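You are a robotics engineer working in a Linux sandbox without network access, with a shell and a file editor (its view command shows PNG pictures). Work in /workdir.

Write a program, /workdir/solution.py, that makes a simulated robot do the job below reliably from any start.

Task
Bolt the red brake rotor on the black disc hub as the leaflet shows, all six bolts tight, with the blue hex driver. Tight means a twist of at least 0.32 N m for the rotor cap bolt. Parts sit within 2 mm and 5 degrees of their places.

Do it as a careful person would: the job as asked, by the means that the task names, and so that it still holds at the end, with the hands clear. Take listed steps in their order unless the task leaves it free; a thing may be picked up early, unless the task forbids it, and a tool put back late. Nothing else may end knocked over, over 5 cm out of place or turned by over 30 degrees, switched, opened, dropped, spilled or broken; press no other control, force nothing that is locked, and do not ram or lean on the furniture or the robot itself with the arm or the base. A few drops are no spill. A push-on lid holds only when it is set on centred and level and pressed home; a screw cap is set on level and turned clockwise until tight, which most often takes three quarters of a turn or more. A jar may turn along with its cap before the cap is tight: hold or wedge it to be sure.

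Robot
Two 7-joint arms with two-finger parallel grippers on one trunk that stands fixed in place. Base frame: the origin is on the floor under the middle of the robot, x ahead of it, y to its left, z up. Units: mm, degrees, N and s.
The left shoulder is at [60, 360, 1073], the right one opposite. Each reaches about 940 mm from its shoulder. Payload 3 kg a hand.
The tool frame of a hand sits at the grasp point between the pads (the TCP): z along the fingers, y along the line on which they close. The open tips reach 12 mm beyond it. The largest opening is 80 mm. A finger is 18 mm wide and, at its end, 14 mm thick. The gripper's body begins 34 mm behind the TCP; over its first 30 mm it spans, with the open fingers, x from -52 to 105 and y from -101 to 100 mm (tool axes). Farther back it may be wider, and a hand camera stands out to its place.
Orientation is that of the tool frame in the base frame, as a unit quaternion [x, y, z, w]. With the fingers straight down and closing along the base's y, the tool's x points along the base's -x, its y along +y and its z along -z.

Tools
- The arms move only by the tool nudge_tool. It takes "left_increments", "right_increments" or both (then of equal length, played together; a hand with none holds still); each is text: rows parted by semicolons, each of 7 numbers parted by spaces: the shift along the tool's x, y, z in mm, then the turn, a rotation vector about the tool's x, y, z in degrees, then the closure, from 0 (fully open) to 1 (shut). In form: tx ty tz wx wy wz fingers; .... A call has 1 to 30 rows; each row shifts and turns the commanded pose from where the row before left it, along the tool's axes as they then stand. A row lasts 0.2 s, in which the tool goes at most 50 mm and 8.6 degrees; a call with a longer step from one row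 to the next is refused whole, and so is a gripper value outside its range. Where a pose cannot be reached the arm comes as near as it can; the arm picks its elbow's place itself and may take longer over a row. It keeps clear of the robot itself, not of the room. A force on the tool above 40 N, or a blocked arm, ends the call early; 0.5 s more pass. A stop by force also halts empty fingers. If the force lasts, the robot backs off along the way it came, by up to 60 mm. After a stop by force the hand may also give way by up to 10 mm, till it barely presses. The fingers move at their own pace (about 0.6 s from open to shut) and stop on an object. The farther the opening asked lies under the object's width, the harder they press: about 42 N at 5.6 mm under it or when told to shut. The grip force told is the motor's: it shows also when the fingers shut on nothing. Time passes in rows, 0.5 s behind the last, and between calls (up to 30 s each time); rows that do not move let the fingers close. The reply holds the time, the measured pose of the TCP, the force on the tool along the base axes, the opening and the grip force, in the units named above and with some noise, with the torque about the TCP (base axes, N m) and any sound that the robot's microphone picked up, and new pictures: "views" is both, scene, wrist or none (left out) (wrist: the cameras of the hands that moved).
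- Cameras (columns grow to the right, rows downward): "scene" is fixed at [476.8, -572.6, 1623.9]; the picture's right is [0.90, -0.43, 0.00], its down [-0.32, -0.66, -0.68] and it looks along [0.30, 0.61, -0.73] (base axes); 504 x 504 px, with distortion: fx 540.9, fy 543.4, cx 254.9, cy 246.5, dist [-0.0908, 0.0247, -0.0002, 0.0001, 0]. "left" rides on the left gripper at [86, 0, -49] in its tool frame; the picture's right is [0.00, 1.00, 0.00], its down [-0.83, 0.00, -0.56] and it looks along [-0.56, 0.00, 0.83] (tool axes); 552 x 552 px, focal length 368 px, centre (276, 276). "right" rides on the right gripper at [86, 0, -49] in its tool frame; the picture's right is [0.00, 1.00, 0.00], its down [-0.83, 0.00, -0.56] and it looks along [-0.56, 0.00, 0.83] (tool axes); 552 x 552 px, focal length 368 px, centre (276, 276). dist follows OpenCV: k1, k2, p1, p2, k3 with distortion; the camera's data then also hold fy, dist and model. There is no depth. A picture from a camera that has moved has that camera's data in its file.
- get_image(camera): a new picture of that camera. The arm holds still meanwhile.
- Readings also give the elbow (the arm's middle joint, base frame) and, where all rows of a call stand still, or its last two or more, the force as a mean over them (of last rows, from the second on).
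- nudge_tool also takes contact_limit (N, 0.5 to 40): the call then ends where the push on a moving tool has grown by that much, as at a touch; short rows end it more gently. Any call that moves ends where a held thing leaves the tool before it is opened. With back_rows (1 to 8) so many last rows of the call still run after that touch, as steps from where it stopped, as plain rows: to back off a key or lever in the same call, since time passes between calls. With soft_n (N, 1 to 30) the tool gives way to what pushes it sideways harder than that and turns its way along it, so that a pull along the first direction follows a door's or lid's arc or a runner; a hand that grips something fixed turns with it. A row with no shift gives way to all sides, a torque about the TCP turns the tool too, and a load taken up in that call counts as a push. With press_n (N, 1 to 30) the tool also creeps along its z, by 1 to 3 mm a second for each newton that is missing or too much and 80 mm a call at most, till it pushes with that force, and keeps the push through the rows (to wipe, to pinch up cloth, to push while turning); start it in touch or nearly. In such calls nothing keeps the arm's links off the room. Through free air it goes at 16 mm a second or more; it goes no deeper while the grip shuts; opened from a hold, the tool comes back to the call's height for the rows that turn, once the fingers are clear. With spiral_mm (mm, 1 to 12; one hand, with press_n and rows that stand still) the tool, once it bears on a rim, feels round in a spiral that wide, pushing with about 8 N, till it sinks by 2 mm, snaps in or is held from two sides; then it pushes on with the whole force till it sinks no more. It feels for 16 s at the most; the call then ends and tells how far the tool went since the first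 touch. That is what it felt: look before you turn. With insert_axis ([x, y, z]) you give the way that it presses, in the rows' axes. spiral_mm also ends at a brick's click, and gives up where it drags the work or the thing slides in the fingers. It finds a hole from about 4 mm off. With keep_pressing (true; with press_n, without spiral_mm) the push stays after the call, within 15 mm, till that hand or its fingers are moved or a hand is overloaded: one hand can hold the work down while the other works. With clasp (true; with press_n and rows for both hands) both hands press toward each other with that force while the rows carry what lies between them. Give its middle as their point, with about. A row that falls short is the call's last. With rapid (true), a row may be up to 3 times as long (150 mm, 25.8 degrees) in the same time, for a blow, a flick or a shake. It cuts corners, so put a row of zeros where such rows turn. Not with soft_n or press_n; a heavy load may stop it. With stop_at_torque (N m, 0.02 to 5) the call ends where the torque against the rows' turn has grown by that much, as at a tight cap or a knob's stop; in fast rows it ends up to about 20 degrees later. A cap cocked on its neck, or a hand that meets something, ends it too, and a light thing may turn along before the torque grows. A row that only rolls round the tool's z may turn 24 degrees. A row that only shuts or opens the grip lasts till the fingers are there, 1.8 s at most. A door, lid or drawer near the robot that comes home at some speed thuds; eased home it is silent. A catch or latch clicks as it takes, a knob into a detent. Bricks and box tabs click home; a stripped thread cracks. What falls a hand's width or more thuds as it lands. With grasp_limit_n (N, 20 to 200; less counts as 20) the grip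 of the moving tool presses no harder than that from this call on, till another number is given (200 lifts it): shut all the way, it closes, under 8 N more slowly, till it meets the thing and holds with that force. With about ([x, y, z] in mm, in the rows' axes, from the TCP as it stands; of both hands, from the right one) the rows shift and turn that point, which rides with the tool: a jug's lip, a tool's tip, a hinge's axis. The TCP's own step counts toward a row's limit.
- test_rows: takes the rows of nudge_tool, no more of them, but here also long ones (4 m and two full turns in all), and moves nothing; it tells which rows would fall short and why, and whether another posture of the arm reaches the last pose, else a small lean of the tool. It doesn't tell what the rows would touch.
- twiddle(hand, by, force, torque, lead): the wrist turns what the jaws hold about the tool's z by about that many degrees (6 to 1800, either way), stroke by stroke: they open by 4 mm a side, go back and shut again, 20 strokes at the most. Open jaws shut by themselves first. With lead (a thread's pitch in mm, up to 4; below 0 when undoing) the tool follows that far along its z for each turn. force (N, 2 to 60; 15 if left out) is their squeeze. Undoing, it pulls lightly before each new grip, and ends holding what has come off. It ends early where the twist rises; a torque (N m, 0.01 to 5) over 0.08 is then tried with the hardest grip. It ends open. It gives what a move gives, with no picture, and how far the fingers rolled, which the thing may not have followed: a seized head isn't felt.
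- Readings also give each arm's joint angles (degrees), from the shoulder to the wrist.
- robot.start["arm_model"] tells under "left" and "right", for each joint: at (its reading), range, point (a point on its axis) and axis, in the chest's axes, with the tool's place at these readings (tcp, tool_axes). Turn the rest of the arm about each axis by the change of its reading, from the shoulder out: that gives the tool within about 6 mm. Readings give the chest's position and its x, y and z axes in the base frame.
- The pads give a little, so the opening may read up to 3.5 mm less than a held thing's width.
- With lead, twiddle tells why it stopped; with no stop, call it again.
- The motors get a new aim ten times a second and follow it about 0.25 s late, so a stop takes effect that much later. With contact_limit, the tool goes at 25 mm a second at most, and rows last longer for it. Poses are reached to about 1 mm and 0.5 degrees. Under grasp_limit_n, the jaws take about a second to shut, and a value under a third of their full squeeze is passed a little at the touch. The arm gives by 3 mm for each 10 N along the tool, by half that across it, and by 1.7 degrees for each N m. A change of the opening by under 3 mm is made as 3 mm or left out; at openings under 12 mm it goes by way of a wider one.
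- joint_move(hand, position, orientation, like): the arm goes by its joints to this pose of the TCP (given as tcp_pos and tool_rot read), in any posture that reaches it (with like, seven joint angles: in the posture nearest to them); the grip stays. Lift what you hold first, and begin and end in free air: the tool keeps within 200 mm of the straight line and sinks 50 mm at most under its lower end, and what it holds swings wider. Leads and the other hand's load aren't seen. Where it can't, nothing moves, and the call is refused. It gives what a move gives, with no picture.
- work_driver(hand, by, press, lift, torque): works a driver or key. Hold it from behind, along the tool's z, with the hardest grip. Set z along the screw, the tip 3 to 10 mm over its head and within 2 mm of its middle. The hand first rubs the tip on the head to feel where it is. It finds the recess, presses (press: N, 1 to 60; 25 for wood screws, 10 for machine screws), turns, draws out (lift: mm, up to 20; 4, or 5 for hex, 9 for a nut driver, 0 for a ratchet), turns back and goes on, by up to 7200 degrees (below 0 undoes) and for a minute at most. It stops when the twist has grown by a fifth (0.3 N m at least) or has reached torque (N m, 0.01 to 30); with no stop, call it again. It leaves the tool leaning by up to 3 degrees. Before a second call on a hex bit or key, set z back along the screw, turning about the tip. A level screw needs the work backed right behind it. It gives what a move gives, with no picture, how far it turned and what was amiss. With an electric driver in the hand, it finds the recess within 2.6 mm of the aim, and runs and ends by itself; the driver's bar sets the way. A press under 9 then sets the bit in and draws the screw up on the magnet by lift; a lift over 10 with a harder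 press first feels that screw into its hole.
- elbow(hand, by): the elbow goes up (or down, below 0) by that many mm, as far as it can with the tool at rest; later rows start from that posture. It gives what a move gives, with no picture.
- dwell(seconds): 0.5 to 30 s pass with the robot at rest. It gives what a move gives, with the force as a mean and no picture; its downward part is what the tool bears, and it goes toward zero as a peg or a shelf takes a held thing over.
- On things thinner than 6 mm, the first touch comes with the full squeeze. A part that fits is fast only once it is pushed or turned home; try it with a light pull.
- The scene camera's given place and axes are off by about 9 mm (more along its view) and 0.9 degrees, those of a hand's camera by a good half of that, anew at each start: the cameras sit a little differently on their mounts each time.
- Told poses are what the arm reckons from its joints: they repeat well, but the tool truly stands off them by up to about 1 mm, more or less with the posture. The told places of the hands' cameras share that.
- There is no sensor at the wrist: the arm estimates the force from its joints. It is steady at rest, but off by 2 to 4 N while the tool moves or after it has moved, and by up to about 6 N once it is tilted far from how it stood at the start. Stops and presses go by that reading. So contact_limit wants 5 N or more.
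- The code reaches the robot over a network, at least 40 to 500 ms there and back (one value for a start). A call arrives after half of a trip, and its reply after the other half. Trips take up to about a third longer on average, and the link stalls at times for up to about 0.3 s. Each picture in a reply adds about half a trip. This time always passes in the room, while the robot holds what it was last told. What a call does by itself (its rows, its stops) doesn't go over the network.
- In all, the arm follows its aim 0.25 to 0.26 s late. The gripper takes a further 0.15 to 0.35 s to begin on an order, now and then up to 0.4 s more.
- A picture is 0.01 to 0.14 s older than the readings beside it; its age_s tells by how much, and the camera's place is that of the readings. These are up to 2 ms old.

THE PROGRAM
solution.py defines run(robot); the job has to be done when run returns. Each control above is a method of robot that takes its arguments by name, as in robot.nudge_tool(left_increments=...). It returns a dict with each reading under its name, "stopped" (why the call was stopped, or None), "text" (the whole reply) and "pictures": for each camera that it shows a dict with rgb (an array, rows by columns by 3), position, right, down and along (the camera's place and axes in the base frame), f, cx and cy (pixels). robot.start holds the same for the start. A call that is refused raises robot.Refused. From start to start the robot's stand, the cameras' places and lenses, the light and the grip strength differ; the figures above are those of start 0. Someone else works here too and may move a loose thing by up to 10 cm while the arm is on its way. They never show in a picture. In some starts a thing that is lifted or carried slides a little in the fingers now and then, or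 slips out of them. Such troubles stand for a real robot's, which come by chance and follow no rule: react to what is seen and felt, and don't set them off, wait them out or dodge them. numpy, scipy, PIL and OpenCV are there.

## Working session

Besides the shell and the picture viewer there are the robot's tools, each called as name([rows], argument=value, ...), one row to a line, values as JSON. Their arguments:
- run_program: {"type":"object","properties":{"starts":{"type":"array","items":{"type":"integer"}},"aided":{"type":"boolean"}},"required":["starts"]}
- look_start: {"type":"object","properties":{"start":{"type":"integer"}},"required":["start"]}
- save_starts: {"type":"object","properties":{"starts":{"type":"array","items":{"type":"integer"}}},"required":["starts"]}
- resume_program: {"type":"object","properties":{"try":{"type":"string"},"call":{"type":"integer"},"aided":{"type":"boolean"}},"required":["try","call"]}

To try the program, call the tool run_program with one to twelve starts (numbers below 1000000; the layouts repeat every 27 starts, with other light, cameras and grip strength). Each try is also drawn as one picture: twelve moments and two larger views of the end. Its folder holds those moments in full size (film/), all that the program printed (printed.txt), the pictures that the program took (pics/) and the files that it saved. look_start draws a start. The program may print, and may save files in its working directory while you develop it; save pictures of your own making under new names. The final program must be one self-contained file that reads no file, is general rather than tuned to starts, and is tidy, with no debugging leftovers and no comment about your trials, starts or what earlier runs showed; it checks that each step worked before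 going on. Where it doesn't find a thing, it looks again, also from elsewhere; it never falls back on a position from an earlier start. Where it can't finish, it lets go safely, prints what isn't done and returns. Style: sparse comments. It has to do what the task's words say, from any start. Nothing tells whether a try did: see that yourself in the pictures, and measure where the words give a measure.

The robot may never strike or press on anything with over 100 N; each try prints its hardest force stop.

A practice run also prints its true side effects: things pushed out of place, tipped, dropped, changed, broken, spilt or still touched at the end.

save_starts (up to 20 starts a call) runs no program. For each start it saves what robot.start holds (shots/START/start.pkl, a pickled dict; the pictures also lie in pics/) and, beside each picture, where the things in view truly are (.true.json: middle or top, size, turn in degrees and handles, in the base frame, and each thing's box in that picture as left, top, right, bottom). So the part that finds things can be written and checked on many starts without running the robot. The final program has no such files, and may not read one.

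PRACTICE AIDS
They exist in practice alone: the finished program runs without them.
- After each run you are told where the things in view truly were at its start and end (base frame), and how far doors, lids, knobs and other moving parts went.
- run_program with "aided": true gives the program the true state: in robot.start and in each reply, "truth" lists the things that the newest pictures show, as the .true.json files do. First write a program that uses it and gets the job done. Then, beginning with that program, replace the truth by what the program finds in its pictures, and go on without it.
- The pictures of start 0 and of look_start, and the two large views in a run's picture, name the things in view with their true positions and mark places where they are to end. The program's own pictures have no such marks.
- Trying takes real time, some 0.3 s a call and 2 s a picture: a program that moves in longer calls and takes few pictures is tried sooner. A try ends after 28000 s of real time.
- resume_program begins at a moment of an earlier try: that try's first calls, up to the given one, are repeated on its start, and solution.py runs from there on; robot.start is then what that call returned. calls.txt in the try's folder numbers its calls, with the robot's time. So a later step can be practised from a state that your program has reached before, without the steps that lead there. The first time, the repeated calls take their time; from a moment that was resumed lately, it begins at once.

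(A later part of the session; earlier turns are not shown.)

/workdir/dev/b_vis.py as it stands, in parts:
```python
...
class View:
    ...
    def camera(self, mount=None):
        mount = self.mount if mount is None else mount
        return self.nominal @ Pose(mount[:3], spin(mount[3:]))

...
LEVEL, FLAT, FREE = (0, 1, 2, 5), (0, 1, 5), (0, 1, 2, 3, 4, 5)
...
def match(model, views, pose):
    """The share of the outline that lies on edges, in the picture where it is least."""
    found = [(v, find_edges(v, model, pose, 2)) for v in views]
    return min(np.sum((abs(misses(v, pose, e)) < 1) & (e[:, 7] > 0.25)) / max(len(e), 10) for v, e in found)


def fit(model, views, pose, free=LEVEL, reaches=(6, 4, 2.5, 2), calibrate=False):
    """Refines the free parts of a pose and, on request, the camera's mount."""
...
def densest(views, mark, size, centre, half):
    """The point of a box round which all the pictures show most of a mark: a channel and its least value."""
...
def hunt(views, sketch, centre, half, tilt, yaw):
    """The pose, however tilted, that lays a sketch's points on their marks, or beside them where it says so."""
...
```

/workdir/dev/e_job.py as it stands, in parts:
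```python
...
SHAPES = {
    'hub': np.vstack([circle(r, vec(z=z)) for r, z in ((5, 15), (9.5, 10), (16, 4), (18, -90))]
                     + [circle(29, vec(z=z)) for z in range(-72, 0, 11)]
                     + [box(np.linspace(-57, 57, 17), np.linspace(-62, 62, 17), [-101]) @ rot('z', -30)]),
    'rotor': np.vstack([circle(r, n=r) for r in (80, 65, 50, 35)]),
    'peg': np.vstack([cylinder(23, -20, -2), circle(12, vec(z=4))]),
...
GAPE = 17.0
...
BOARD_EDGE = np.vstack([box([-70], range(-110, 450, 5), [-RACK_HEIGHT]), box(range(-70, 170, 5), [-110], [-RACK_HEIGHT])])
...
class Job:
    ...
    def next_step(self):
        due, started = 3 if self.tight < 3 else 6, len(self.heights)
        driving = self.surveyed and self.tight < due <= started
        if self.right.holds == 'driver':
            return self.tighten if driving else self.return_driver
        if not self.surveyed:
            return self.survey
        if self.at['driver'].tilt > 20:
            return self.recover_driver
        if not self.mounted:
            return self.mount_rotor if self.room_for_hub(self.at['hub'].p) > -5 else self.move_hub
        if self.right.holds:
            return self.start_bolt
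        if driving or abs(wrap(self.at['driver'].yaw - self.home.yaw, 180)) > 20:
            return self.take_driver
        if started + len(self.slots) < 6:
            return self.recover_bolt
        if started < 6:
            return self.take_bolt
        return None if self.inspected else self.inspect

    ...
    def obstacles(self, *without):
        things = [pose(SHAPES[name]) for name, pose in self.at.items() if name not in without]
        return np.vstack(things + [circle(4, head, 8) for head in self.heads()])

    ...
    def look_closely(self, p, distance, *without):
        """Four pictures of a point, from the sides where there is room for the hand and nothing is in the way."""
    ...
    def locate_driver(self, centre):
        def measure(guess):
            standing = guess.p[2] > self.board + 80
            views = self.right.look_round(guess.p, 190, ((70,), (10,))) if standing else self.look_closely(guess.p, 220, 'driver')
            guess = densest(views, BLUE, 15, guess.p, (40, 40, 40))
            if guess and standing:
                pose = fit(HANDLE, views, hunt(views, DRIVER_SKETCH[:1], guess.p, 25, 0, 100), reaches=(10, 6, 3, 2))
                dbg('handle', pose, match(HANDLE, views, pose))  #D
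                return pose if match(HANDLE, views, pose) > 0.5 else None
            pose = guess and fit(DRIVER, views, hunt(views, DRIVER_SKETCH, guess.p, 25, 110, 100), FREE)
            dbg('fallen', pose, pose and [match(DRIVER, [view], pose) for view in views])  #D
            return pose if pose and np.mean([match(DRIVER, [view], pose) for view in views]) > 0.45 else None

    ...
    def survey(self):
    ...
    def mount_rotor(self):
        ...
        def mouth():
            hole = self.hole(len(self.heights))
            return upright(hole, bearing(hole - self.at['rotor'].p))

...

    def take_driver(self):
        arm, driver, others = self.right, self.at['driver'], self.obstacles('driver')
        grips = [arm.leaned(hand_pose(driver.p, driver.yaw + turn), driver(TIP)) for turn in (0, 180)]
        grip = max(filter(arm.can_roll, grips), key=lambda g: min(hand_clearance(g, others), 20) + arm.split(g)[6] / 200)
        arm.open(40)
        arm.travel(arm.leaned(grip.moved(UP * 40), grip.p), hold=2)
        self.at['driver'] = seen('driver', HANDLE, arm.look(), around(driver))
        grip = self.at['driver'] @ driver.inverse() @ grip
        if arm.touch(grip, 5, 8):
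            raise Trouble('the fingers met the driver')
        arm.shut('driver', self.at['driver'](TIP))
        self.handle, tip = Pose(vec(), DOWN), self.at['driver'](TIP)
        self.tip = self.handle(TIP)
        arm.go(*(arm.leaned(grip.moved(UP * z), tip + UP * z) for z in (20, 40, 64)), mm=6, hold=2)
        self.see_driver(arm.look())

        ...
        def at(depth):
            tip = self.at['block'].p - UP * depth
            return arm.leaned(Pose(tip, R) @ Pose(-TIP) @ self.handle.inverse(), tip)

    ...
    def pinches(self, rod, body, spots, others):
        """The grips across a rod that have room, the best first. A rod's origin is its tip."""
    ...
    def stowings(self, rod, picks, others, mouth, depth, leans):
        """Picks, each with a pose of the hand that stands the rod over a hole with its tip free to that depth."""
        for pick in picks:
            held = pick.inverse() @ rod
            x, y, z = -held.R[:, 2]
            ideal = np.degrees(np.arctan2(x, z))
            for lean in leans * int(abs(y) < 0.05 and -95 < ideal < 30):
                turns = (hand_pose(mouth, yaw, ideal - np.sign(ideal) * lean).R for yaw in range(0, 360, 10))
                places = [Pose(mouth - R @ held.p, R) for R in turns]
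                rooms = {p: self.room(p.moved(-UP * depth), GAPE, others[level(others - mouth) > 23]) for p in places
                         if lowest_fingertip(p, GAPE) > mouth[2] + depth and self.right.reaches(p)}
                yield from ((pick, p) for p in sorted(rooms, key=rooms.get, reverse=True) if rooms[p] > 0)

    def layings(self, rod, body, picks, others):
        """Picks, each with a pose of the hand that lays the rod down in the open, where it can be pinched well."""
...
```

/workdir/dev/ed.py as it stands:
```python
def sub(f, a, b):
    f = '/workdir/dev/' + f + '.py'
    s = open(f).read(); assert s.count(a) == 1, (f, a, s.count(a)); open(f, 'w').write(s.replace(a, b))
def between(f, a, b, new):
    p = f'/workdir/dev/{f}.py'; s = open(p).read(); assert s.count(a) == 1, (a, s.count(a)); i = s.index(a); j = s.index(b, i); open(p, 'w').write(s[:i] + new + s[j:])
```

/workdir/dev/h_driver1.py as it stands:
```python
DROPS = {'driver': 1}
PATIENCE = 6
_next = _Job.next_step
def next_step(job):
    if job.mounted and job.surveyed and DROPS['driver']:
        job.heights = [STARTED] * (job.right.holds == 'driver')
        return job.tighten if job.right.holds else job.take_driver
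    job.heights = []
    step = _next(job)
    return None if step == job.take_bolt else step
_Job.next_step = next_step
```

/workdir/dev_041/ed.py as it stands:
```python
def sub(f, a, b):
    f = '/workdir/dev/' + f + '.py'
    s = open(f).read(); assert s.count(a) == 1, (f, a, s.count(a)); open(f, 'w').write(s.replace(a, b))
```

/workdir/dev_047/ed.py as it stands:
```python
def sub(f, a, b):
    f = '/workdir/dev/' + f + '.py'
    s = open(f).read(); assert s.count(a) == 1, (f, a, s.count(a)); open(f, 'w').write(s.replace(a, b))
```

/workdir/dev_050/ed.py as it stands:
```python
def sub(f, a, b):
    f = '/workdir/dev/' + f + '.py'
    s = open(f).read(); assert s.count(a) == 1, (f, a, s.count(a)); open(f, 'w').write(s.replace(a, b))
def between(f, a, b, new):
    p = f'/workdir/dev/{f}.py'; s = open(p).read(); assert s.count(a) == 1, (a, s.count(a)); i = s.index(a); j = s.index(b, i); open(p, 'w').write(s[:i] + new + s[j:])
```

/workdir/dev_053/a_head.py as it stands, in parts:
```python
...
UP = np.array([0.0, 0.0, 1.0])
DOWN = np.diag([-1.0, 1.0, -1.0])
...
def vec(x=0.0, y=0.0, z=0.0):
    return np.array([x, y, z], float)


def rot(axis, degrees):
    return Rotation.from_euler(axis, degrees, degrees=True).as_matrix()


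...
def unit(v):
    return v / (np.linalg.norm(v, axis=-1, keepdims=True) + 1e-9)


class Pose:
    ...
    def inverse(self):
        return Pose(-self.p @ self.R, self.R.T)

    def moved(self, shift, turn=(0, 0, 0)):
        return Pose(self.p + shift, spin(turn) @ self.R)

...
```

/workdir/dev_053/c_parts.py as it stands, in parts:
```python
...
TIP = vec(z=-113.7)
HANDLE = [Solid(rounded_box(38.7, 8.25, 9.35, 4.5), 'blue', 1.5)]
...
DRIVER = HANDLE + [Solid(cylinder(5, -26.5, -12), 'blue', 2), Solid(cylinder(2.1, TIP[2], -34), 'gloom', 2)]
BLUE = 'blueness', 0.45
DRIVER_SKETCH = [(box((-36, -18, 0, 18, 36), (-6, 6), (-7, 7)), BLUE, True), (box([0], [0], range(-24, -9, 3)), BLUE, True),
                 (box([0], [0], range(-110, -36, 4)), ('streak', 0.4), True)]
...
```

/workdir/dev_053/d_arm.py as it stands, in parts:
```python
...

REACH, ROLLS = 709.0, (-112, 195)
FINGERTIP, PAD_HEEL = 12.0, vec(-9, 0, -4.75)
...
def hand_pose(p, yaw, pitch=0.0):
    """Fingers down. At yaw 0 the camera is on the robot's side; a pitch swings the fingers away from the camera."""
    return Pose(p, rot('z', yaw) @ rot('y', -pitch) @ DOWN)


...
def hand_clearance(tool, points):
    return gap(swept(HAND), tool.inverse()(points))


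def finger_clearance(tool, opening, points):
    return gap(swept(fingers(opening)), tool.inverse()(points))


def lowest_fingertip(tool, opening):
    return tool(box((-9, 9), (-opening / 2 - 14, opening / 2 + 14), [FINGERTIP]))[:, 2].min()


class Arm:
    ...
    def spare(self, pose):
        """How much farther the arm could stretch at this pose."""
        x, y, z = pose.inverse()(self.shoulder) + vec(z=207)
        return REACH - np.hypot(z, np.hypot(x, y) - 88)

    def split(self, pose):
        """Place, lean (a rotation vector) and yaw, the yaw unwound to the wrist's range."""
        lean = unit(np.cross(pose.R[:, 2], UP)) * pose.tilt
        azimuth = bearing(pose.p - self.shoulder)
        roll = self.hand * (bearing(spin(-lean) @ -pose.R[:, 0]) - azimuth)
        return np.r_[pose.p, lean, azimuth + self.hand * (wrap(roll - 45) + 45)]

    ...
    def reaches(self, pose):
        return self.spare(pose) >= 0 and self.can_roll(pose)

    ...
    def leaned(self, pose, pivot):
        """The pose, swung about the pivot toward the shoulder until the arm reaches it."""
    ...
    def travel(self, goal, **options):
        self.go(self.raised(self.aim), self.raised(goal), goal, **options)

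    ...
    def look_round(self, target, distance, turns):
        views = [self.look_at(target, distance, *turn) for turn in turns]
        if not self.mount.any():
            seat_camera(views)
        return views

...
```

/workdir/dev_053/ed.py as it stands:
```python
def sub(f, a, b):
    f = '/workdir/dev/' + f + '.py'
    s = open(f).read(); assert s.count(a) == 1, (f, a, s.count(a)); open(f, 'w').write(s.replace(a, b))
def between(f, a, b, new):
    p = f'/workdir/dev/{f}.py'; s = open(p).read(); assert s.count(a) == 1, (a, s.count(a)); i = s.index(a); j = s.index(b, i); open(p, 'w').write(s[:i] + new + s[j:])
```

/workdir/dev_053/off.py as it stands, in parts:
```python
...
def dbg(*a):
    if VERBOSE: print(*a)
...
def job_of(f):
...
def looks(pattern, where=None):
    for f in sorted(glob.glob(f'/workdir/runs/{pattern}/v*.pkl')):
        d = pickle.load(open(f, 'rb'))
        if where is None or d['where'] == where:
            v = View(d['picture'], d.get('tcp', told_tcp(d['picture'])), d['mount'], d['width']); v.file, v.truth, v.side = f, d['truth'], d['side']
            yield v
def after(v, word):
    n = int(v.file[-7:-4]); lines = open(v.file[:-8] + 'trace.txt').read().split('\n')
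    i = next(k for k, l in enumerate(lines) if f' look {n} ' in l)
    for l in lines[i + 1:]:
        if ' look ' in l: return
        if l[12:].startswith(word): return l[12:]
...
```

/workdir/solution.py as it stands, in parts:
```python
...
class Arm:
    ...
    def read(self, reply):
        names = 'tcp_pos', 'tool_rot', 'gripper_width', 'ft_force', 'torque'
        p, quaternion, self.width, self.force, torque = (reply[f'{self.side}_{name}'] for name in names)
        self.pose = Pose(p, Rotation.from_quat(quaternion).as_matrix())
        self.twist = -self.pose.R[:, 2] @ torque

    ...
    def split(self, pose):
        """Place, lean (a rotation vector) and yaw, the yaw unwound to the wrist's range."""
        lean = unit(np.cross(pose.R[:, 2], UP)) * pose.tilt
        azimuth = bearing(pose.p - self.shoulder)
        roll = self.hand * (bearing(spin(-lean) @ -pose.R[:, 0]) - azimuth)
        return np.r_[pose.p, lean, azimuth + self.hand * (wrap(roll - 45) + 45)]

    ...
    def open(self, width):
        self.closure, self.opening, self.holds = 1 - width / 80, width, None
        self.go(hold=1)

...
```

View /workdir/runs/054_start163/film.png

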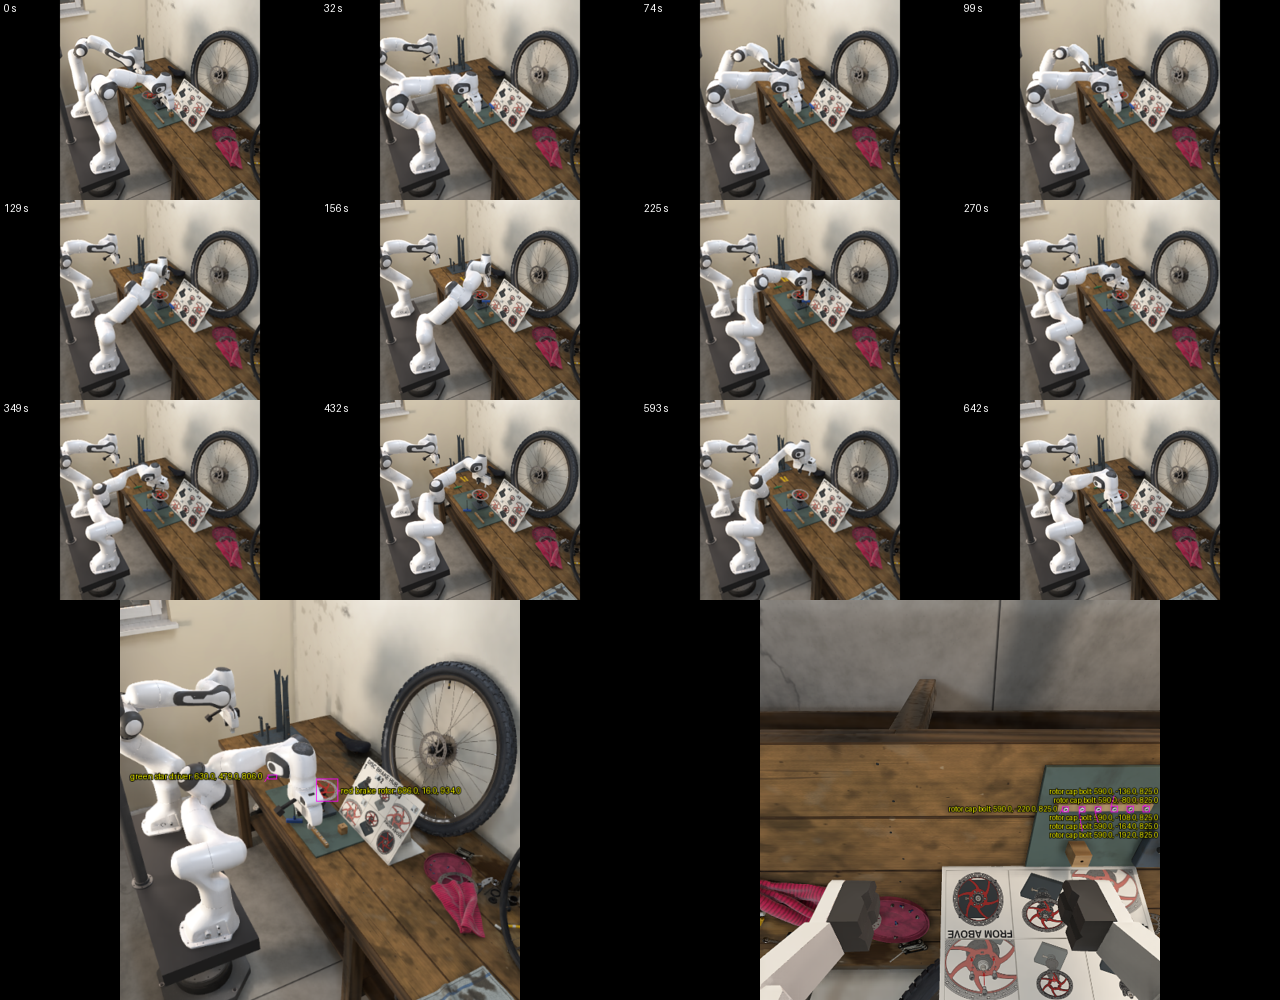

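```bash
cd /workdir && python3 - <<'EOF'
import glob, re, collections
C = collections.Counter(); ev = []
for d in sorted(glob.glob('runs/0[3-5]*_start*')):
    try: t = open(d + '/trace.txt').read(); s = open(d + '/solution.py').read()
    except Exception: continue
    harness = 'DROPS' in s
    n = {k: len(re.findall('===== ' + k, t)) for k in ('take_driver', 'take_bolt', 'mount_rotor')}
    for k in n: C[k, harness] += n[k]
    lines = t.split('\n')
    for i, l in enumerate(lines):
        if 'left the tool' in l and 'TROUBLE' not in l and not any('DROPPED' in x for x in lines[max(0, i - 3):i + 2]):
            nxt = next((x for x in lines[i:i + 4] if 'TROUBLE' in x), '')
            ev.append((d[5:], l[:11], nxt[26:70]))
        if 'TROUBLE the driver has slid' in l: ev.append((d[5:], l[:11], 'SLID driver'))
print(C)
for e in ev: print(*e)
EOF
```

```text
Counter({('take_bolt', False): 322, ('mount_rotor', False): 77, ('take_driver', False): 65, ('take_bolt', True): 59, ('mount_rotor', True): 35, ('take_driver', True): 12})
030_start104   51   75.2 
032_start114  191  348.2 the bolt is not in the fingers
032_start115  223  338.8 the bolt is not in the fingers
032_start116  174  337.1 the bolt is not in the fingers
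032_start117  145  300.5 the bolt is not in the fingers
032_start118  181  313.2 the bolt is not in the fingers
032_start119  196  307.1 the bolt is not in the fingers
032_start120   79  150.8 the bolt is not in the fingers
032_start120  235  420.3 the bolt is not in the fingers
033_start123  208  326.5 the bolt is not in the fingers
033_start126  356  726.3 the bolt is not in the fingers
033_start127  261  396.0 the bolt is not in the fingers
033_start128  157  298.1 the driver is not in the fingers
033_start132  247  432.8 the bolt is not in the fingers
035_start123  111  186.5 the bolt is not in the fingers
035_start127   46   72.1 the rotor is not in the fingers
035_start132  149  289.0 the bolt is not in the fingers
036_start133   41   92.1 
037_start140   44   76.8 
037_start144   46   69.0 
046_start169  120  196.2 the bolt is not in the fingers
050_start172   48   97.5 
051_start183  231  457.7 
053_start187   52  100.6 
053_start187  118  204.3 the rotor is not in the fingers
053_start194   69  126.5 the rotor is not in the fingers
054_start170  282  636.1 the fallen part is not in the fingers
```

```bash
cd /workdir && echo 164; awk '$1>=125 && $1<=143' runs/054_start164/trace.txt | grep -v " look " | cut -c1-170; echo 168; awk '$1>=143 && $1<=160' runs/054_start168/trace.txt | grep -v " look " | cut -c1-230; echo 170; awk '$1>=159 && $1<=182 || $1>=276 && $1<=283' runs/054_start170/trace.txt | grep -v " look " | cut -c1-200
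```

```text
164
 126  223.8     r go 6 <554.40 -179.10 957.50 y-159.90 t14.84> e [-0.84  0.32 -0.26] f [-0.70 -0.20 2.40] tw 0.21 w 68.00 g 0.10  
 128  226.8     r go 11 <593.80 -125.80 975.00 y149.98 t0.36> e [ 0.16 -0.24 -0.51] f [0.50 1.60 1.80] tw 0.09 w 68.00 g 0.00  
 130  231.1     r go 18 <627.60 -198.30 975.50 y-99.90 t0.16> e [ 0.08 -0.14 -0.01] f [0.30 0.60 1.00] tw 0.16 w 68.00 g 0.10  
 131  231.1 rack <640.05 -149.57 825.91 y-0.13 t0.00>
 132  234.5     r go 13 <594.00 -166.30 1132.50 y-172.55 t0.32> e [ 0.4   0.31 -0.8 ] f [0.80 1.80 1.80] tw 0.04 w 68.00 g 0.10  
 134  236.4     r go 6 <595.60 -8.20 1132.50 y165.75 t0.16> e [-0.71  0.26 -0.8 ] f [1.10 -0.90 1.80] tw 0.01 w 68.00 g 0.00  
 136  240.9     r go 18 <689.00 160.00 1029.20 y-68.53 t10.35> e [-0.04 -0.45  0.04] f [-1.10 1.80 1.30] tw 0.11 w 68.00 g 0.10  
 138  243.6     r go 10 <671.50 166.80 1028.20 y-128.89 t7.62> e [-0.58 -0.02 -0.21] f [-0.40 0.50 1.40] tw 0.15 w 68.00 g 0.00  
 139  243.6 handle <769.24 250.80 819.27 y-50.97 t0.00> 0.89
 139  243.6 driver <769.24 250.80 819.27 y-50.97 t0.00>
 139  243.6 ===== survey
 140  245.7     r go 1 <671.50 166.80 1028.20 y-128.84 t7.63> e [-0.29 -0.01 -0.1 ] f [-0.50 0.60 1.50] tw 0.17 w 40.00 g 0.10  
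 141  249.6     r go 17 <727.20 215.10 869.50 y-50.67 t31.55> e [ 2.34  2.51 26.47] f [2.40 2.70 37.10] tw 0.15 w 37.20 g 0.00  
 142  249.6         TRUE red brake rotor [709.00 48.00 938.00] -91.00 16 [907.00 968.00]
 142  249.6         TRUE blue hex driver [781.00 260.00 871.00] -51.00 180 [809.00 933.00]
 142  249.6         TRUE black disc hub [709.00 47.00 877.00] -91.00 0 [809.00 945.00]
 142  249.6 seen driver <775.55 255.08 819.27 y-54.46 t0.00> 0.06 moved [6.31 4.28 0.  ] tried 24
 142  249.6 ##### TROUBLE the driver is not where it should be
 142  249.6 ===== trouble
 143  249.6         NOW red brake rotor [709.00 48.00 938.00] -91.00 16 [907.00 968.00]
 143  249.6         NOW blue hex driver [781.00 260.00 871.00] -51.00 180 [809.00 933.00]
 143  249.6         NOW black disc hub [709.00 47.00 877.00] -91.00 0 [809.00 945.00]
168
 143  297.6 fallen <607.14 -24.46 814.28 y59.39 t79.27> [0.70 0.63 0.82 0.63]
 143  297.6 driver <607.14 -24.46 814.28 y59.39 t79.27>
 143  297.6 ===== survey
 144  297.6 retrieve 29 False [<641.46 -44.90 832.05 y-46.94 t15.00> <734.89 -170.23 840.17 y150.00 t15.00>]
 145  303.2     r go 1 <644.80 -8.50 952.70 y21.68 t0.16> e [-0.15 -0.13 -0.18] f [1.10 1.00 1.40] tw 0.10 w 17.50 g 0.10  
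 146  307.1     r go 15 <644.50 -48.10 851.70 y-46.95 t15.13> e [-0.49  0.58  0.34] f [0.20 -0.50 1.00] tw -0.07 w 17.50 g 0.10  
 147  309.1     r go 6 <640.90 -44.50 835.10 y-46.95 t15.13> e [-0.56  0.4   0.05] f [-0.70 0.00 1.20] tw 0.06 w 17.50 g 0.10  
 148  310.5     r go 3 <641.10 -44.70 832.40 y-46.95 t15.13> e [-0.36  0.2   0.35] f [-1.10 -0.70 -0.40] tw 0.01 w 17.50 g 0.10  
 149  312.0     r go 3 <641.10 -44.60 832.50 y-47.02 t14.90> e [-0.36  0.3   0.45] f [-1.40 -0.60 0.00] tw 0.10 w 17.50 g 0.10  
 150  313.4     r go 3 <641.10 -44.60 831.60 y-47.02 t14.90> e [-0.36  0.3  -0.45] f [-0.10 0.00 0.10] tw 0.09 w 17.50 g 0.00  
 151  314.6     r go 1 <643.80 -45.20 839.40 y-47.11 t13.82> e [0. 0. 0.] f [-2.10 -1.50 13.40] tw -0.17 w 4.50 g 1.00 stopped in row 1 (right hand): the force on the tool passed its limit at 40 N (the readings are from 
 151  314.6 ##### TROUBLE the right hand was stopped in row 1 (right hand): the force on the tool passed its limit at 40 N (the readings are from after the stop); the commanded pose is now the measured one
 151  314.6 ===== trouble
 152  314.6         NOW red brake rotor [652.00 96.00 931.00] -89.00 0 [930.00 932.00]
 152  314.6         NOW blue hex driver [652.00 -53.00 837.00] -115.00 81 [812.00 862.00]
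 152  314.6         NOW black disc hub [651.00 96.00 877.00] -90.00 0 [809.00 945.00]
 153  314.6         NOW red brake rotor [652.00 96.00 931.00] -89.00 0 [930.00 932.00]
 153  314.6         NOW blue hex driver [652.00 -53.00 837.00] -115.00 81 [812.00 862.00]
 153  314.6         NOW black disc hub [651.00 96.00 877.00] -90.00 0 [809.00 945.00]
 154  316.6     l go 1 <399.90 400.60 1150.40 y179.89 t0.34> e [-0.3 -0.3  0. ] f [0.00 -0.10 0.60] tw -0.17 w 68.00 g 0.00  
 155  317.6     l go 1 <399.40 399.80 1150.60 y179.89 t0.26> e [-0.6 -0.2  0.6] f [0.70 1.80 -1.10] tw -0.03 w 68.00 g 0.00  
 156  318.7     l go 1 <399.30 399.70 1150.70 y179.89 t0.26> e [-0.7 -0.3  0.7] f [0.60 1.70 -1.00] tw -0.03 w 68.00 g 0.10  
 157  320.7     r go 1 <645.60 -45.10 841.10 y-46.82 t13.32> e [1.8 0.1 1.7] f [-1.20 0.60 5.80] tw 0.00 w 17.00 g 0.20  
 158  325.7     r go 21 <408.30 -403.00 1146.80 y-179.88 t1.67> e [ 8.3 -3.  -3.2] f [2.20 -0.30 -0.30] tw 0.17 w 17.20 g 0.20  
 159  327.5     r go 1 <407.90 -403.10 1146.50 y-179.65 t1.73> e [ 7.9 -3.1 -3.5] f [0.70 0.20 0.50] tw 0.01 w 68.00 g 0.00  
 160  330.9     r go 13 <545.20 34.80 1190.70 y-152.08 t1.60> e [ 6.69 -1.97 -4.43] f [-0.30 -1.10 0.20] tw 0.02 w 68.00 g 0.00  
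170
 159  357.9 fallen <786.48 -135.07 839.40 y35.69 t75.06> [0.73 0.75 0.81 0.85]
 159  357.9 driver <786.48 -135.07 839.40 y35.69 t75.06>
 159  357.9 ===== survey
 164  357.9 retrieve 2 True [<752.21 -101.86 836.64 y-44.09 t0.00> <741.23 -168.61 915.91 y-10.00 t75.06>]
 165  366.0     r go 1 <830.20 -122.40 1026.30 y17.28 t7.54> e [-0.19 -0.13  0.01] f [0.10 -0.30 0.40] tw -0.06 w 16.50 g 0.00  
 166  369.6     r go 13 <752.40 -101.40 856.70 y-44.05 t0.16> e [0.19 0.46 0.06] f [0.20 -0.40 -0.50] tw -0.01 w 16.50 g 0.10  
 167  371.8     r go 6 <752.60 -101.60 839.40 y-44.05 t0.16> e [ 0.39  0.26 -0.24] f [0.10 -1.60 -0.30] tw 0.07 w 16.50 g 0.20  
 168  373.4     r go 3 <752.60 -101.50 836.90 y-44.05 t0.16> e [0.39 0.36 0.26] f [0.40 -1.80 0.30] tw 0.08 w 16.50 g 0.00  
 169  375.1     r go 3 <752.50 -101.50 836.90 y-44.05 t0.16> e [0.29 0.36 0.26] f [0.30 -1.80 0.30] tw 0.08 w 16.50 g 0.00  
 170  376.7     r go 3 <752.00 -102.30 836.60 y-44.05 t0.16> e [-0.21 -0.44 -0.04] f [0.70 -1.20 0.20] tw 0.03 w 16.50 g 0.10  
 171  378.3     r go 1 <752.00 -102.20 836.60 y-44.05 t0.16> e [-0.1  -0.12 -0.02] f [0.70 -1.20 0.20] tw 0.04 w 2.80 g 40.00  
 172  379.5     r go 1 <752.00 -102.20 836.70 y-44.05 t0.16> e [-0.1  -0.12  0.08] f [0.70 -0.80 0.40] tw 0.04 w 3.00 g 40.00  
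 173  385.0     r go 22 <723.60 -151.40 881.20 y-44.05 t0.11> e [-1.13  0.05 -0.44] f [0.80 -0.20 -1.00] tw -0.03 w 3.00 g 39.50  
 174  390.6     r go 23 <740.40 -162.60 925.30 y-10.15 t75.33> e [-0.83 -0.99 -0.61] f [-2.10 -0.40 0.60] tw -0.22 w 3.00 g 39.60  
 175  394.8     r go 26 <740.30 -161.60 916.90 y-10.07 t75.32> e [0. 0. 0.] f [-1.20 0.10 1.20] tw -0.23 w 3.00 g 40.10 stopped in row 16 (right hand): the force on the tool changed by as much as was 
 176  396.8     r go 13 <740.10 -161.60 916.90 y-10.15 t75.33> e [0. 0. 0.] f [-0.90 -0.10 1.90] tw -0.21 w 3.00 g 40.30 stopped in row 5 (right hand): the force on the tool changed by as much as was 
 176  396.8 flat [-1.13  7.01  0.99]
 177  398.9     r go 5 <741.70 -169.00 919.00 y-11.24 t74.89> e [ 0.47 -0.39 -0.4 ] f [-2.70 -0.30 0.20] tw -0.15 w 3.00 g 39.90  
 178  403.6     r go 30 <742.30 -168.00 912.20 y-11.65 t75.20> e [0. 0. 0.] f [-1.70 -0.60 0.00] tw -0.14 w 3.00 g 40.40 stopped in row 18 (right hand): the arm was blocked (forearm on something outsi
 179  406.6     r go 22 <742.80 -168.20 912.70 y-12.24 t75.10> e [0. 0. 0.] f [-2.40 -0.30 0.50] tw -0.06 w 3.00 g 39.60 stopped in row 8 (right hand): the arm was blocked (forearm on something outsid
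 179  406.6 peck [0. 0.] 4.20
 180  408.4     r go 4 <740.90 -167.10 919.40 y-10.83 t75.63> e [0.22 0.56 0.  ] f [-1.90 -0.30 0.20] tw -0.14 w 3.00 g 39.80  
 181  410.9     r go 30 <740.70 -167.40 916.80 y-10.91 t75.63> e [0. 0. 0.] f [-1.80 -0.70 1.20] tw -0.16 w 3.00 g 39.60 stopped in row 7 (right hand): the force on the tool changed by as much as was 
 182  412.8     r go 29 <740.90 -167.20 916.80 y-9.85 t75.24> e [0. 0. 0.] f [-1.80 -0.50 1.60] tw -0.17 w 3.00 g 39.70 stopped in row 4 (right hand): the force on the tool changed by as much as was a
 182  412.8 peck [-0.55  0.95] 0.10
 276  623.3     r go 4 <743.20 -171.50 919.10 y-10.52 t74.81> e [ 0.32 -0.04 -0.3 ] f [-2.30 -0.50 -1.10] tw -0.16 w 3.00 g 40.10  
 277  625.7     r go 30 <743.20 -171.30 916.90 y-9.93 t74.91> e [0. 0. 0.] f [-2.50 -1.00 1.60] tw -0.20 w 3.00 g 39.90 stopped in row 6 (right hand): the force on the tool changed by as much as was a
 278  627.5     r go 29 <743.10 -171.30 916.80 y-10.55 t74.90> e [0. 0. 0.] f [-2.90 -1.10 1.60] tw -0.19 w 3.00 g 40.10 stopped in row 4 (right hand): the force on the tool changed by as much as was 
 278  627.5 peck [ 1.65 -2.85] 0.10
 279  629.4     r go 4 <738.30 -169.10 919.30 y-10.28 t74.91> e [ 0.37 -0.49 -0.1 ] f [-2.80 -0.50 0.20] tw -0.39 w 3.00 g 40.40  
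 280  632.0     r go 30 <738.30 -169.40 917.10 y-10.55 t74.90> e [0. 0. 0.] f [-2.30 -0.20 0.90] tw -0.31 w 3.00 g 39.80 stopped in row 8 (right hand): the force on the tool changed by as much as was 
 281  634.1     r go 29 <738.20 -169.40 917.10 y-10.55 t74.90> e [0. 0. 0.] f [-2.30 -0.30 1.30] tw -0.31 w 3.00 g 39.90 stopped in row 5 (right hand): the force on the tool changed by as much as was 
 281  634.1 peck [-3.3  0. ] -0.20
 282  636.1     r go 5 <744.10 -168.10 919.20 y-8.78 t75.26> e [0. 0. 0.] f [-1.50 -0.30 0.30] tw -0.26 w 0.00 g 31.40 stopped in row 5 (right hand): the held thing left the tool; the commanded pose i
 282  636.1 ##### TROUBLE the fallen part is not in the fingers
 282  636.1 ===== trouble
 283  636.1         NOW red brake rotor [699.00 35.00 931.00] -90.00 0 [930.00 932.00]
 283  636.1         NOW blue hex driver [804.00 -180.00 873.00] 84.00 68 [835.00 910.00]
 283  636.1         NOW black disc hub [699.00 35.00 877.00] -90.00 0 [809.00 945.00]
```

```bash
cd /workdir && ls runs/054_start170/film; grep -c . runs/054_start170/trace.txt; grep "blocked" runs/05[0-4]*/trace.txt | cut -c1-260 | awk -F: '{c[$1]++; if (c[$1]<=2) print}' | head -20
```

```text
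00_0s.png
01_55s.png
02_97s.png
03_163s.png
04_247s.png
05_354s.png
06_544s.png
07_671s.png
08_808s.png
09_951s.png
10_1079s.png
11_1269s.png
738
runs/054_start170/trace.txt: 178  403.6     r go 30 <742.30 -168.00 912.20 y-11.65 t75.20> e [0. 0. 0.] f [-1.70 -0.60 0.00] tw -0.14 w 3.00 g 40.40 stopped in row 18 (right hand): the arm was blocked (forearm on something outside); the commanded po 
runs/054_start170/trace.txt: 179  406.6     r go 22 <742.80 -168.20 912.70 y-12.24 t75.10> e [0. 0. 0.] f [-2.40 -0.30 0.50] tw -0.06 w 3.00 g 39.60 stopped in row 8 (right hand): the arm was blocked (forearm on something outside); the commanded pos 
```

View /workdir/runs/054_start170/film/06_544s.png

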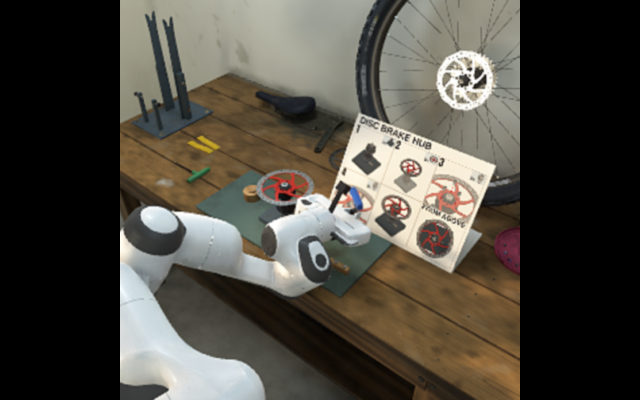

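```bash
cd /workdir && cat > dev/t73.py <<'EOF'
exec(open('/workdir/dev/off.py').read())
import time
for s in (164, 167, 168, 170, 171, 173):
    vs = list(looks(f'054_start{s}'))
    idx = [i for i, v in enumerate(vs) if after(v, 'fallen')]
    for i in idx[:3]:
        views = vs[i - 3:i + 1]
        old = after(views[-1], 'fallen')
        true = [t for v in views for t in v.truth if 'blue' in t['name']]
        c = np.mean([v.camera()(vec(z=220)) for v in views], 0)
        g = densest(views, BLUE, 15, c, (40, 40, 40))
        t = time.time(); res = []
        for R in (np.eye(3), rot('x', 180)):
            sk = [(p @ R.T, m, on) for p, m, on in DRIVER_SKETCH]
            p = fit(DRIVER, views, hunt(views, sk, g.p, 25, 100, 100) @ Pose(vec(), R), FREE)
            res.append((p, p.R[2, 2].round(2), np.mean([match(DRIVER, [v], p) for v in views]).round(2)))
        p = fit(DRIVER, views, hunt(views, DRIVER_SKETCH, g.p, 25, 180, 100), FREE)
        res.append((p, p.R[2, 2].round(2), np.mean([match(DRIVER, [v], p) for v in views]).round(2)))
        print(s, true and (true[-1]['centre'], true[-1]['tilt']), *res, '%.0f s' % (time.time() - t), flush=True)
EOF
timeout 560 python3 dev/t73.py 2>&1 | sed 's/np.float64//g'
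```

```text
164 ([781.0, 260.0, 871.0], 180) (<779.10 259.09 819.98 y-59.36 t35.83>, (0.81), (0.21)) (<780.59 260.20 818.42 y-51.28 t0.37>, (-1.0), (0.8)) (<780.59 260.20 818.42 y-51.28 t0.37>, (-1.0), (0.8)) 5 s
164 ([781.0, 260.0, 871.0], 180) (<780.69 259.41 816.65 y-60.16 t40.46>, (0.76), (0.19)) (<780.52 259.92 819.00 y-51.31 t0.40>, (-1.0), (0.8)) (<780.52 259.92 819.00 y128.69 t0.40>, (-1.0), (0.8)) 6 s
164 ([781.0, 260.0, 871.0], 180) (<778.40 259.97 823.93 y-69.48 t53.03>, (0.6), (0.19)) (<780.62 260.24 818.37 y-51.24 t0.33>, (-1.0), (0.79)) (<780.62 260.24 818.37 y-51.24 t0.33>, (-1.0), (0.79)) 6 s
167 ([662.0, -249.0, 871.0], 180) (<661.45 -239.79 813.24 y-65.55 t83.16>, (-0.12), (0.18)) (<661.18 -249.48 817.99 y-88.94 t0.26>, (-1.0), (0.64)) (<661.18 -249.48 817.99 y-88.94 t0.26>, (-1.0), (0.64)) 6 s
167 ([662.0, -249.0, 871.0], 180) (<661.57 -240.01 812.67 y-66.33 t83.14>, (-0.12), (0.18)) (<661.40 -249.27 818.07 y-89.02 t0.19>, (-1.0), (0.65)) (<661.40 -249.27 818.07 y90.98 t0.19>, (-1.0), (0.65)) 6 s
167 ([662.0, -249.0, 871.0], 180) (<661.60 -240.22 811.96 y-70.22 t83.72>, (-0.11), (0.2)) (<661.21 -249.47 817.72 y91.00 t0.20>, (-1.0), (0.64)) (<661.21 -249.47 817.72 y91.00 t0.20>, (-1.0), (0.65)) 6 s
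168 ([651.0, -51.0, 825.0], 101) (<607.14 -24.46 814.28 y59.39 t79.27>, (-0.19), (0.7)) (<607.14 -24.46 814.28 y59.39 t79.27>, (-0.19), (0.7)) (<607.14 -24.46 814.28 y59.39 t79.27>, (-0.19), (0.7)) 6 s
170 ([749.0, -100.0, 827.0], 75) (<786.48 -135.07 839.40 y35.69 t75.06>, (0.26), (0.79)) (<786.48 -135.07 839.40 y35.69 t75.06>, (0.26), (0.79)) (<786.48 -135.07 839.40 y35.69 t75.06>, (0.26), (0.79)) 5 s
170 ([804.0, -180.0, 873.0], 68) (<856.27 -170.76 883.55 y-1.07 t87.26>, (-0.05), (0.23)) (<856.12 -170.26 884.23 y4.99 t89.11>, (-0.02), (0.23)) (<856.08 -170.26 884.36 y5.25 t89.19>, (-0.01), (0.23)) 6 s
170 ([804.0, -180.0, 873.0], 68) (<855.19 -170.91 887.26 y11.54 t88.86>, (0.02), (0.25)) (<858.50 -173.02 882.95 y-13.55 t81.95>, (-0.14), (0.22)) (<853.55 -168.97 893.06 y-159.08 t85.49>, (0.08), (0.23)) 6 s
171 ([684.0, -171.0, 822.0], 79) (<665.85 -123.07 831.98 y24.83 t78.96>, (0.19), (0.7)) (<665.85 -123.07 831.98 y24.83 t78.96>, (0.19), (0.7)) (<665.85 -123.07 831.98 y24.83 t78.96>, (0.19), (0.7)) 6 s
171 ([661.0, -296.0, 817.0], 90) (<608.75 -297.68 817.02 y91.99 t89.96>, (-0.0), (0.7)) (<608.75 -297.68 817.02 y91.99 t89.96>, (-0.0), (0.7)) (<608.75 -297.68 817.02 y91.99 t89.96>, (-0.0), (0.7)) 6 s
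173 ([749.0, -54.0, 822.0], 80) (<727.18 -8.05 830.68 y28.16 t79.70>, (0.18), (0.73)) (<727.18 -8.05 830.68 y28.16 t79.70>, (0.18), (0.73)) (<727.18 -8.05 830.68 y28.16 t79.70>, (0.18), (0.73)) 6 s
173 ([710.0, -248.0, 817.0], 90) (<658.09 -246.73 817.09 y88.53 t89.72>, (-0.0), (0.75)) (<658.09 -246.73 817.09 y88.53 t89.72>, (-0.0), (0.75)) (<658.09 -246.73 817.09 y88.53 t89.72>, (-0.0), (0.75)) 6 s
```

```bash
cd /workdir && cat > /tmp/e4.py <<'EOF'
exec(open('/workdir/dev/ed.py').read())
between('e_job', "            standing = guess.p[2] > self.board + 80", "            dbg('fallen'", """            if guess.p[2] > self.board + 80:
                views = self.right.look_round(guess.p, 190, ((70,), (10,)))
                guess = densest(views, BLUE, 15, guess.p, (40, 40, 40)) or guess
                guess = fit(HANDLE, views, hunt(views, DRIVER_SKETCH[:1], guess.p, 25, 0, 100), reaches=(10, 6, 3, 2))
                dbg('handle', guess, match(HANDLE, views, guess))  #D
                if match(HANDLE, views, guess) > 0.5 and abs(guess(TIP)[2] - self.board) < 8:
                    return guess
            views = self.look_closely(guess.p, 220, 'driver')
            guess = densest(views, BLUE, 15, guess.p, (40, 40, 40))
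            pose = guess and fit(DRIVER, views, hunt(views, DRIVER_SKETCH, guess.p, 25, 180, 100), FREE)
""")
sub('e_job', "if self.at['driver'].tilt > 20:", "if self.at['driver'].R[2, 2] < 0.94:")
sub('e_job', "return self.tighten if driving else self.return_driver", "return self.tighten if driving and abs(self.handle.p[0]) < 13 else self.return_driver")
between('e_job', "    def take_driver(self):", "        arm.open(40)\n        arm.travel(arm.leaned(grip.moved(UP * 40)", '''    def take_driver(self):
        """Takes the handle by its middle or, if it leans on something, near an end, to stand it in its block first."""
        arm, driver, others = self.right, self.at['driver'], self.obstacles('driver')

        def merit(grip):
            room = min(hand_clearance(grip, others), 20) + 20 * min(finger_clearance(grip, 40, others), 3)
            return room + arm.split(grip)[6] / 200 - abs(offsets[grip])

        hands = {hand_pose(driver.p, driver.yaw + turn) @ Pose(vec(-x)): x for turn in (0, 180) for x in (0, 26, -26)}
        offsets = {arm.leaned(hand, hand(-TIP)): x for hand, x in hands.items()}
        grip = max(filter(arm.can_roll, offsets), key=merit)
        self.handle = Pose(vec(offsets[grip]), DOWN)
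''')
sub('e_job', """        self.handle, tip = Pose(vec(), DOWN), self.at['driver'](TIP)
        self.tip = self.handle(TIP)
""", """        tip, self.tip = self.at['driver'](TIP), self.handle(TIP)
""")
sub('d_arm', """    def split(self, pose):""", """    def wrist_height(self, pose):
        \"\"\"The wrist's knuckle stands out toward the shoulder, so it hangs low when the fingers point away.\"\"\"
        z, back = pose.R[:, 2], unit((self.shoulder - pose.p) * [1, 1, 0])
        return (pose.p - WRIST * z + KNUCKLE * unit(back - (back @ z) * z))[2]

    def split(self, pose):""")
sub('d_arm', "+ vec(z=207)", "+ vec(z=WRIST)")
sub('d_arm', "np.hypot(x, y) - 88)", "np.hypot(x, y) - KNUCKLE)")
sub('d_arm', "REACH, ROLLS = 709.0, (-112, 195)", "REACH, WRIST, KNUCKLE, ROLLS = 709.0, 207.0, 88.0, (-112, 195)")
sub('e_job', """                         if lowest_fingertip(p, GAPE) > mouth[2] + depth and self.right.reaches(p)}""",
"""                         if lowest_fingertip(p, GAPE) > mouth[2] + depth and self.right.reaches(p)
                         and self.right.wrist_height(p) > self.board + 90 + depth}""")
EOF
python3 /tmp/e4.py
cat > dev/t74.py <<'EOF'
exec(open('/workdir/dev/off.py').read())
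import time
def describe(p):
    return '(yaw %.0f tilt %.0f)' % (p.yaw, p.tilt)
cases = []
for s in (168, 170, 171, 173):
    for f in sorted(glob.glob(f'runs/054_start{s}/state_*survey.pkl')):
        job = job_of(f)
        if job.at['driver'].tilt > 20: cases.append((s, job))
for s, p, yaw in ((164, (780.59, 260.2, 818.42), -51), (167, (661.2, -249.4, 818), -89), (163, (540, -4, 818.4), 150)):
    job = job_of(glob.glob(f'runs/054_start{s}/state_*take_driver.pkl')[0]); job.at['driver'] = Pose(p, rot('z', yaw) @ rot('x', 180)); cases.append((s, job))
for s, job in cases:
    driver, block = job.at['driver'], job.at['block']
    rod, body, others = driver @ Pose(TIP), driver(SHAPES['driver']), np.vstack([job.obstacles('driver'), job.at['rack'](BOARD_EDGE)])
    t = time.time()
    picks = job.pinches(rod, body, (50, 35, 70, 20, 10), others)
    st = next(job.stowings(rod, picks, others, block.p, 20, (0,)), None)
    la = None if st else next(job.layings(rod, body, picks, others), None)
    print(s, driver, len(picks), 'STOW ' + ' '.join(map(describe, st)) if st else 'LAY ' + ' '.join(map(describe, la)) + str(la[1] @ la[0].inverse() @ driver) if la else 'NONE', '%.1f' % (time.time() - t), flush=True)
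class Stop(Exception): pass
for f in sorted(glob.glob('runs/054_start16[39]/state_01*survey.pkl')) + sorted(glob.glob('runs/054_start1*/state_*mount_rotor.pkl')):
    job = job_of(f)
    def stop(*a, **k): raise Stop
    job.right.open = stop
    try: job.take_driver()
    except Stop: print(f, job.handle)
EOF
timeout 560 python3 dev/t74.py
```

```text
168 <607.14 -24.46 814.28 y59.39 t79.27> 29 LAY (yaw -47 tilt 15) (yaw 150 tilt 15)<773.67 -179.79 822.40 y-103.67 t79.27> 1.0
170 <786.48 -135.07 839.40 y35.69 t75.06> 2 STOW (yaw -44 tilt 0) (yaw -10 tilt 75) 1.0
171 <665.85 -123.07 831.98 y24.83 t78.96> 40 LAY (yaw -69 tilt 10) (yaw -0 tilt 0)<606.52 -294.88 829.52 y90.38 t88.96> 1.2
173 <727.18 -8.05 830.68 y28.16 t79.70> 79 LAY (yaw -65 tilt 0) (yaw -0 tilt 20)<655.11 -245.36 829.60 y86.84 t80.30> 1.5
164 <780.59 260.20 818.42 y-51.00 t0.00> 0 NONE 0.1
167 <661.20 -249.40 818.00 y-89.00 t0.00> 540 LAY (yaw 1 tilt 15) (yaw -90 tilt 40)<749.05 -234.82 819.84 y180.00 t55.00> 1.6
163 <540.00 -4.00 818.40 y150.00 t0.00> 437 LAY (yaw 150 tilt 15) (yaw -0 tilt 40)<710.25 -220.38 845.57 y0.00 t55.00> 1.2
runs/054_start163/state_0124_survey.pkl <-26.00 0.00 0.00 y180.00 t0.00>
runs/054_start169/state_0124_survey.pkl <-26.00 0.00 0.00 y180.00 t0.00>
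runs/054_start162/state_0094_mount_rotor.pkl <0.00 0.00 0.00 y180.00 t0.00>
runs/054_start163/state_0078_mount_rotor.pkl <0.00 0.00 0.00 y180.00 t0.00>
runs/054_start164/state_0093_mount_rotor.pkl <0.00 0.00 0.00 y180.00 t0.00>
runs/054_start166/state_0095_mount_rotor.pkl <0.00 0.00 0.00 y180.00 t0.00>
runs/054_start167/state_0095_mount_rotor.pkl <0.00 0.00 0.00 y180.00 t0.00>
runs/054_start168/state_0093_mount_rotor.pkl <0.00 0.00 0.00 y180.00 t0.00>
runs/054_start169/state_0078_mount_rotor.pkl <0.00 0.00 0.00 y180.00 t0.00>
runs/054_start170/state_0093_mount_rotor.pkl <0.00 0.00 0.00 y180.00 t0.00>
runs/054_start171/state_0078_mount_rotor.pkl <0.00 0.00 0.00 y180.00 t0.00>
runs/054_start172/state_0095_mount_rotor.pkl <0.00 0.00 0.00 y180.00 t0.00>
runs/054_start173/state_0092_mount_rotor.pkl <0.00 0.00 0.00 y180.00 t0.00>
```

```bash
cd /workdir && grep -h "retrieve.*True" runs/05[1-4]*/trace.txt | sed -E 's/.*> <//; s/>\]//' | awk '{printf "%s %s %s %s %s | ", $1,$2,$3,$4,$5; if (NR%4==0) print ""}'; echo; grep -h "elbow" runs/054_start170/calls.txt | head -2
```

```text
689.43 -172.88 846.11 y90.00 t61.02 | 590.02 -222.84 845.38 y90.00 t63.68 | 639.91 -273.16 845.42 y80.00 t61.02 | 639.87 -273.41 845.28 y80.00 t62.62 | 
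639.79 -273.25 845.36 y80.00 t61.64 | 740.90 -270.89 846.97 y130.00 t22.90 | 690.16 -169.30 847.33 y-90.00 t28.60 | 687.83 -175.45 845.73 y-110.00 t0.00 | 
590.49 -221.57 846.70 y130.00 t21.05 | 589.32 -223.03 845.56 y90.00 t61.43 | 637.23 -217.90 845.11 y-40.00 t63.33 | 689.41 -172.91 846.11 y90.00 t61.83 | 
689.40 -174.07 846.09 y90.00 t63.03 | 689.43 -173.98 846.05 y90.00 t63.46 | 589.81 -223.46 845.78 y90.00 t61.46 | 587.99 -225.51 845.48 y-110.00 t0.33 | 
587.28 -217.99 845.62 y-40.00 t63.28 | 640.23 -220.71 846.22 y90.00 t39.33 | 640.60 -218.53 846.11 y-100.00 t22.16 | 640.23 -222.66 844.84 y90.00 t60.81 | 
640.37 -269.22 846.84 y-90.00 t27.51 | 637.91 -267.65 845.37 y-40.00 t63.17 | 639.91 -272.98 845.62 y80.00 t60.23 | 736.96 -267.24 845.39 y-40.00 t62.89 | 
739.32 -273.17 845.32 y80.00 t62.68 | 740.17 -268.95 846.74 y-90.00 t27.30 | 689.38 -224.83 845.51 y-110.00 t0.25 | 691.14 -223.46 845.59 y90.00 t63.26 | 
690.25 -225.00 845.77 y90.00 t61.18 | 691.01 -224.92 845.82 y90.00 t60.53 | 689.64 -174.08 846.10 y90.00 t63.47 | 689.66 -173.71 846.28 y90.00 t61.45 | 
638.12 -225.26 845.10 y-110.00 t0.25 | 639.82 -223.59 845.32 y90.00 t62.19 | 741.23 -168.61 915.91 y-10.00 t75.06 | 748.15 -229.95 896.92 y80.00 t68.04 | 
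791.41 -170.39 899.99 y-0.00 t80.28 | 
```

```bash
cd /workdir && cat > /tmp/e5.py <<'EOF'
exec(open('/workdir/dev/ed.py').read())
between('d_arm', "    def wrist_height(self, pose):", "    def split(self, pose):", '''    def sags(self, pose):
        """With the fingers nearly level and pointing away, the wrist's knuckle hangs down to the table."""
        return pose.R[:, 2] @ unit((pose.p - self.shoulder) * [1, 1, 0]) > 0.75

''')
sub('e_job', """ and self.right.reaches(p)
                         and self.right.wrist_height(p) > self.board + 90 + depth}""", """ and self.right.reaches(p) and not self.right.sags(p)}""")
EOF
python3 /tmp/e5.py; sed -i 's/^class Stop.*/raise SystemExit/' dev/t74.py; python3 dev/t74.py; sed -i "s/^DROPS = .*/DROPS = {'driver': 2}/; s/^PATIENCE = .*/PATIENCE = 6/" dev/h_driver1.py; cat dev/h_driver1.py
```

```text
168 <607.14 -24.46 814.28 y59.39 t79.27> 29 LAY (yaw -47 tilt 15) (yaw 150 tilt 15)<773.67 -179.79 822.40 y-103.67 t79.27> 1.1
170 <786.48 -135.07 839.40 y35.69 t75.06> 2 LAY (yaw -44 tilt 0) (yaw -60 tilt 0)<710.60 -231.32 838.23 y19.78 t75.06> 1.1
171 <665.85 -123.07 831.98 y24.83 t78.96> 40 LAY (yaw -69 tilt 10) (yaw -0 tilt 0)<606.52 -294.88 829.52 y90.38 t88.96> 1.3
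173 <727.18 -8.05 830.68 y28.16 t79.70> 79 LAY (yaw -65 tilt 0) (yaw -0 tilt 20)<655.11 -245.36 829.60 y86.84 t80.30> 1.6
164 <780.59 260.20 818.42 y-51.00 t0.00> 0 NONE 0.1
167 <661.20 -249.40 818.00 y-89.00 t0.00> 540 LAY (yaw 1 tilt 15) (yaw -90 tilt 40)<749.05 -234.82 819.84 y180.00 t55.00> 1.6
163 <540.00 -4.00 818.40 y150.00 t0.00> 437 LAY (yaw 150 tilt 15) (yaw -0 tilt 40)<710.25 -220.38 845.57 y0.00 t55.00> 1.2
DROPS = {'driver': 2}
PATIENCE = 6
_next = _Job.next_step
def next_step(job):
    if job.mounted and job.surveyed and DROPS['driver']:
        job.heights = [STARTED] * (job.right.holds == 'driver')
        return job.tighten if job.right.holds else job.take_driver
    job.heights = []
    step = _next(job)
    return None if step == job.take_bolt else step
_Job.next_step = next_step
```

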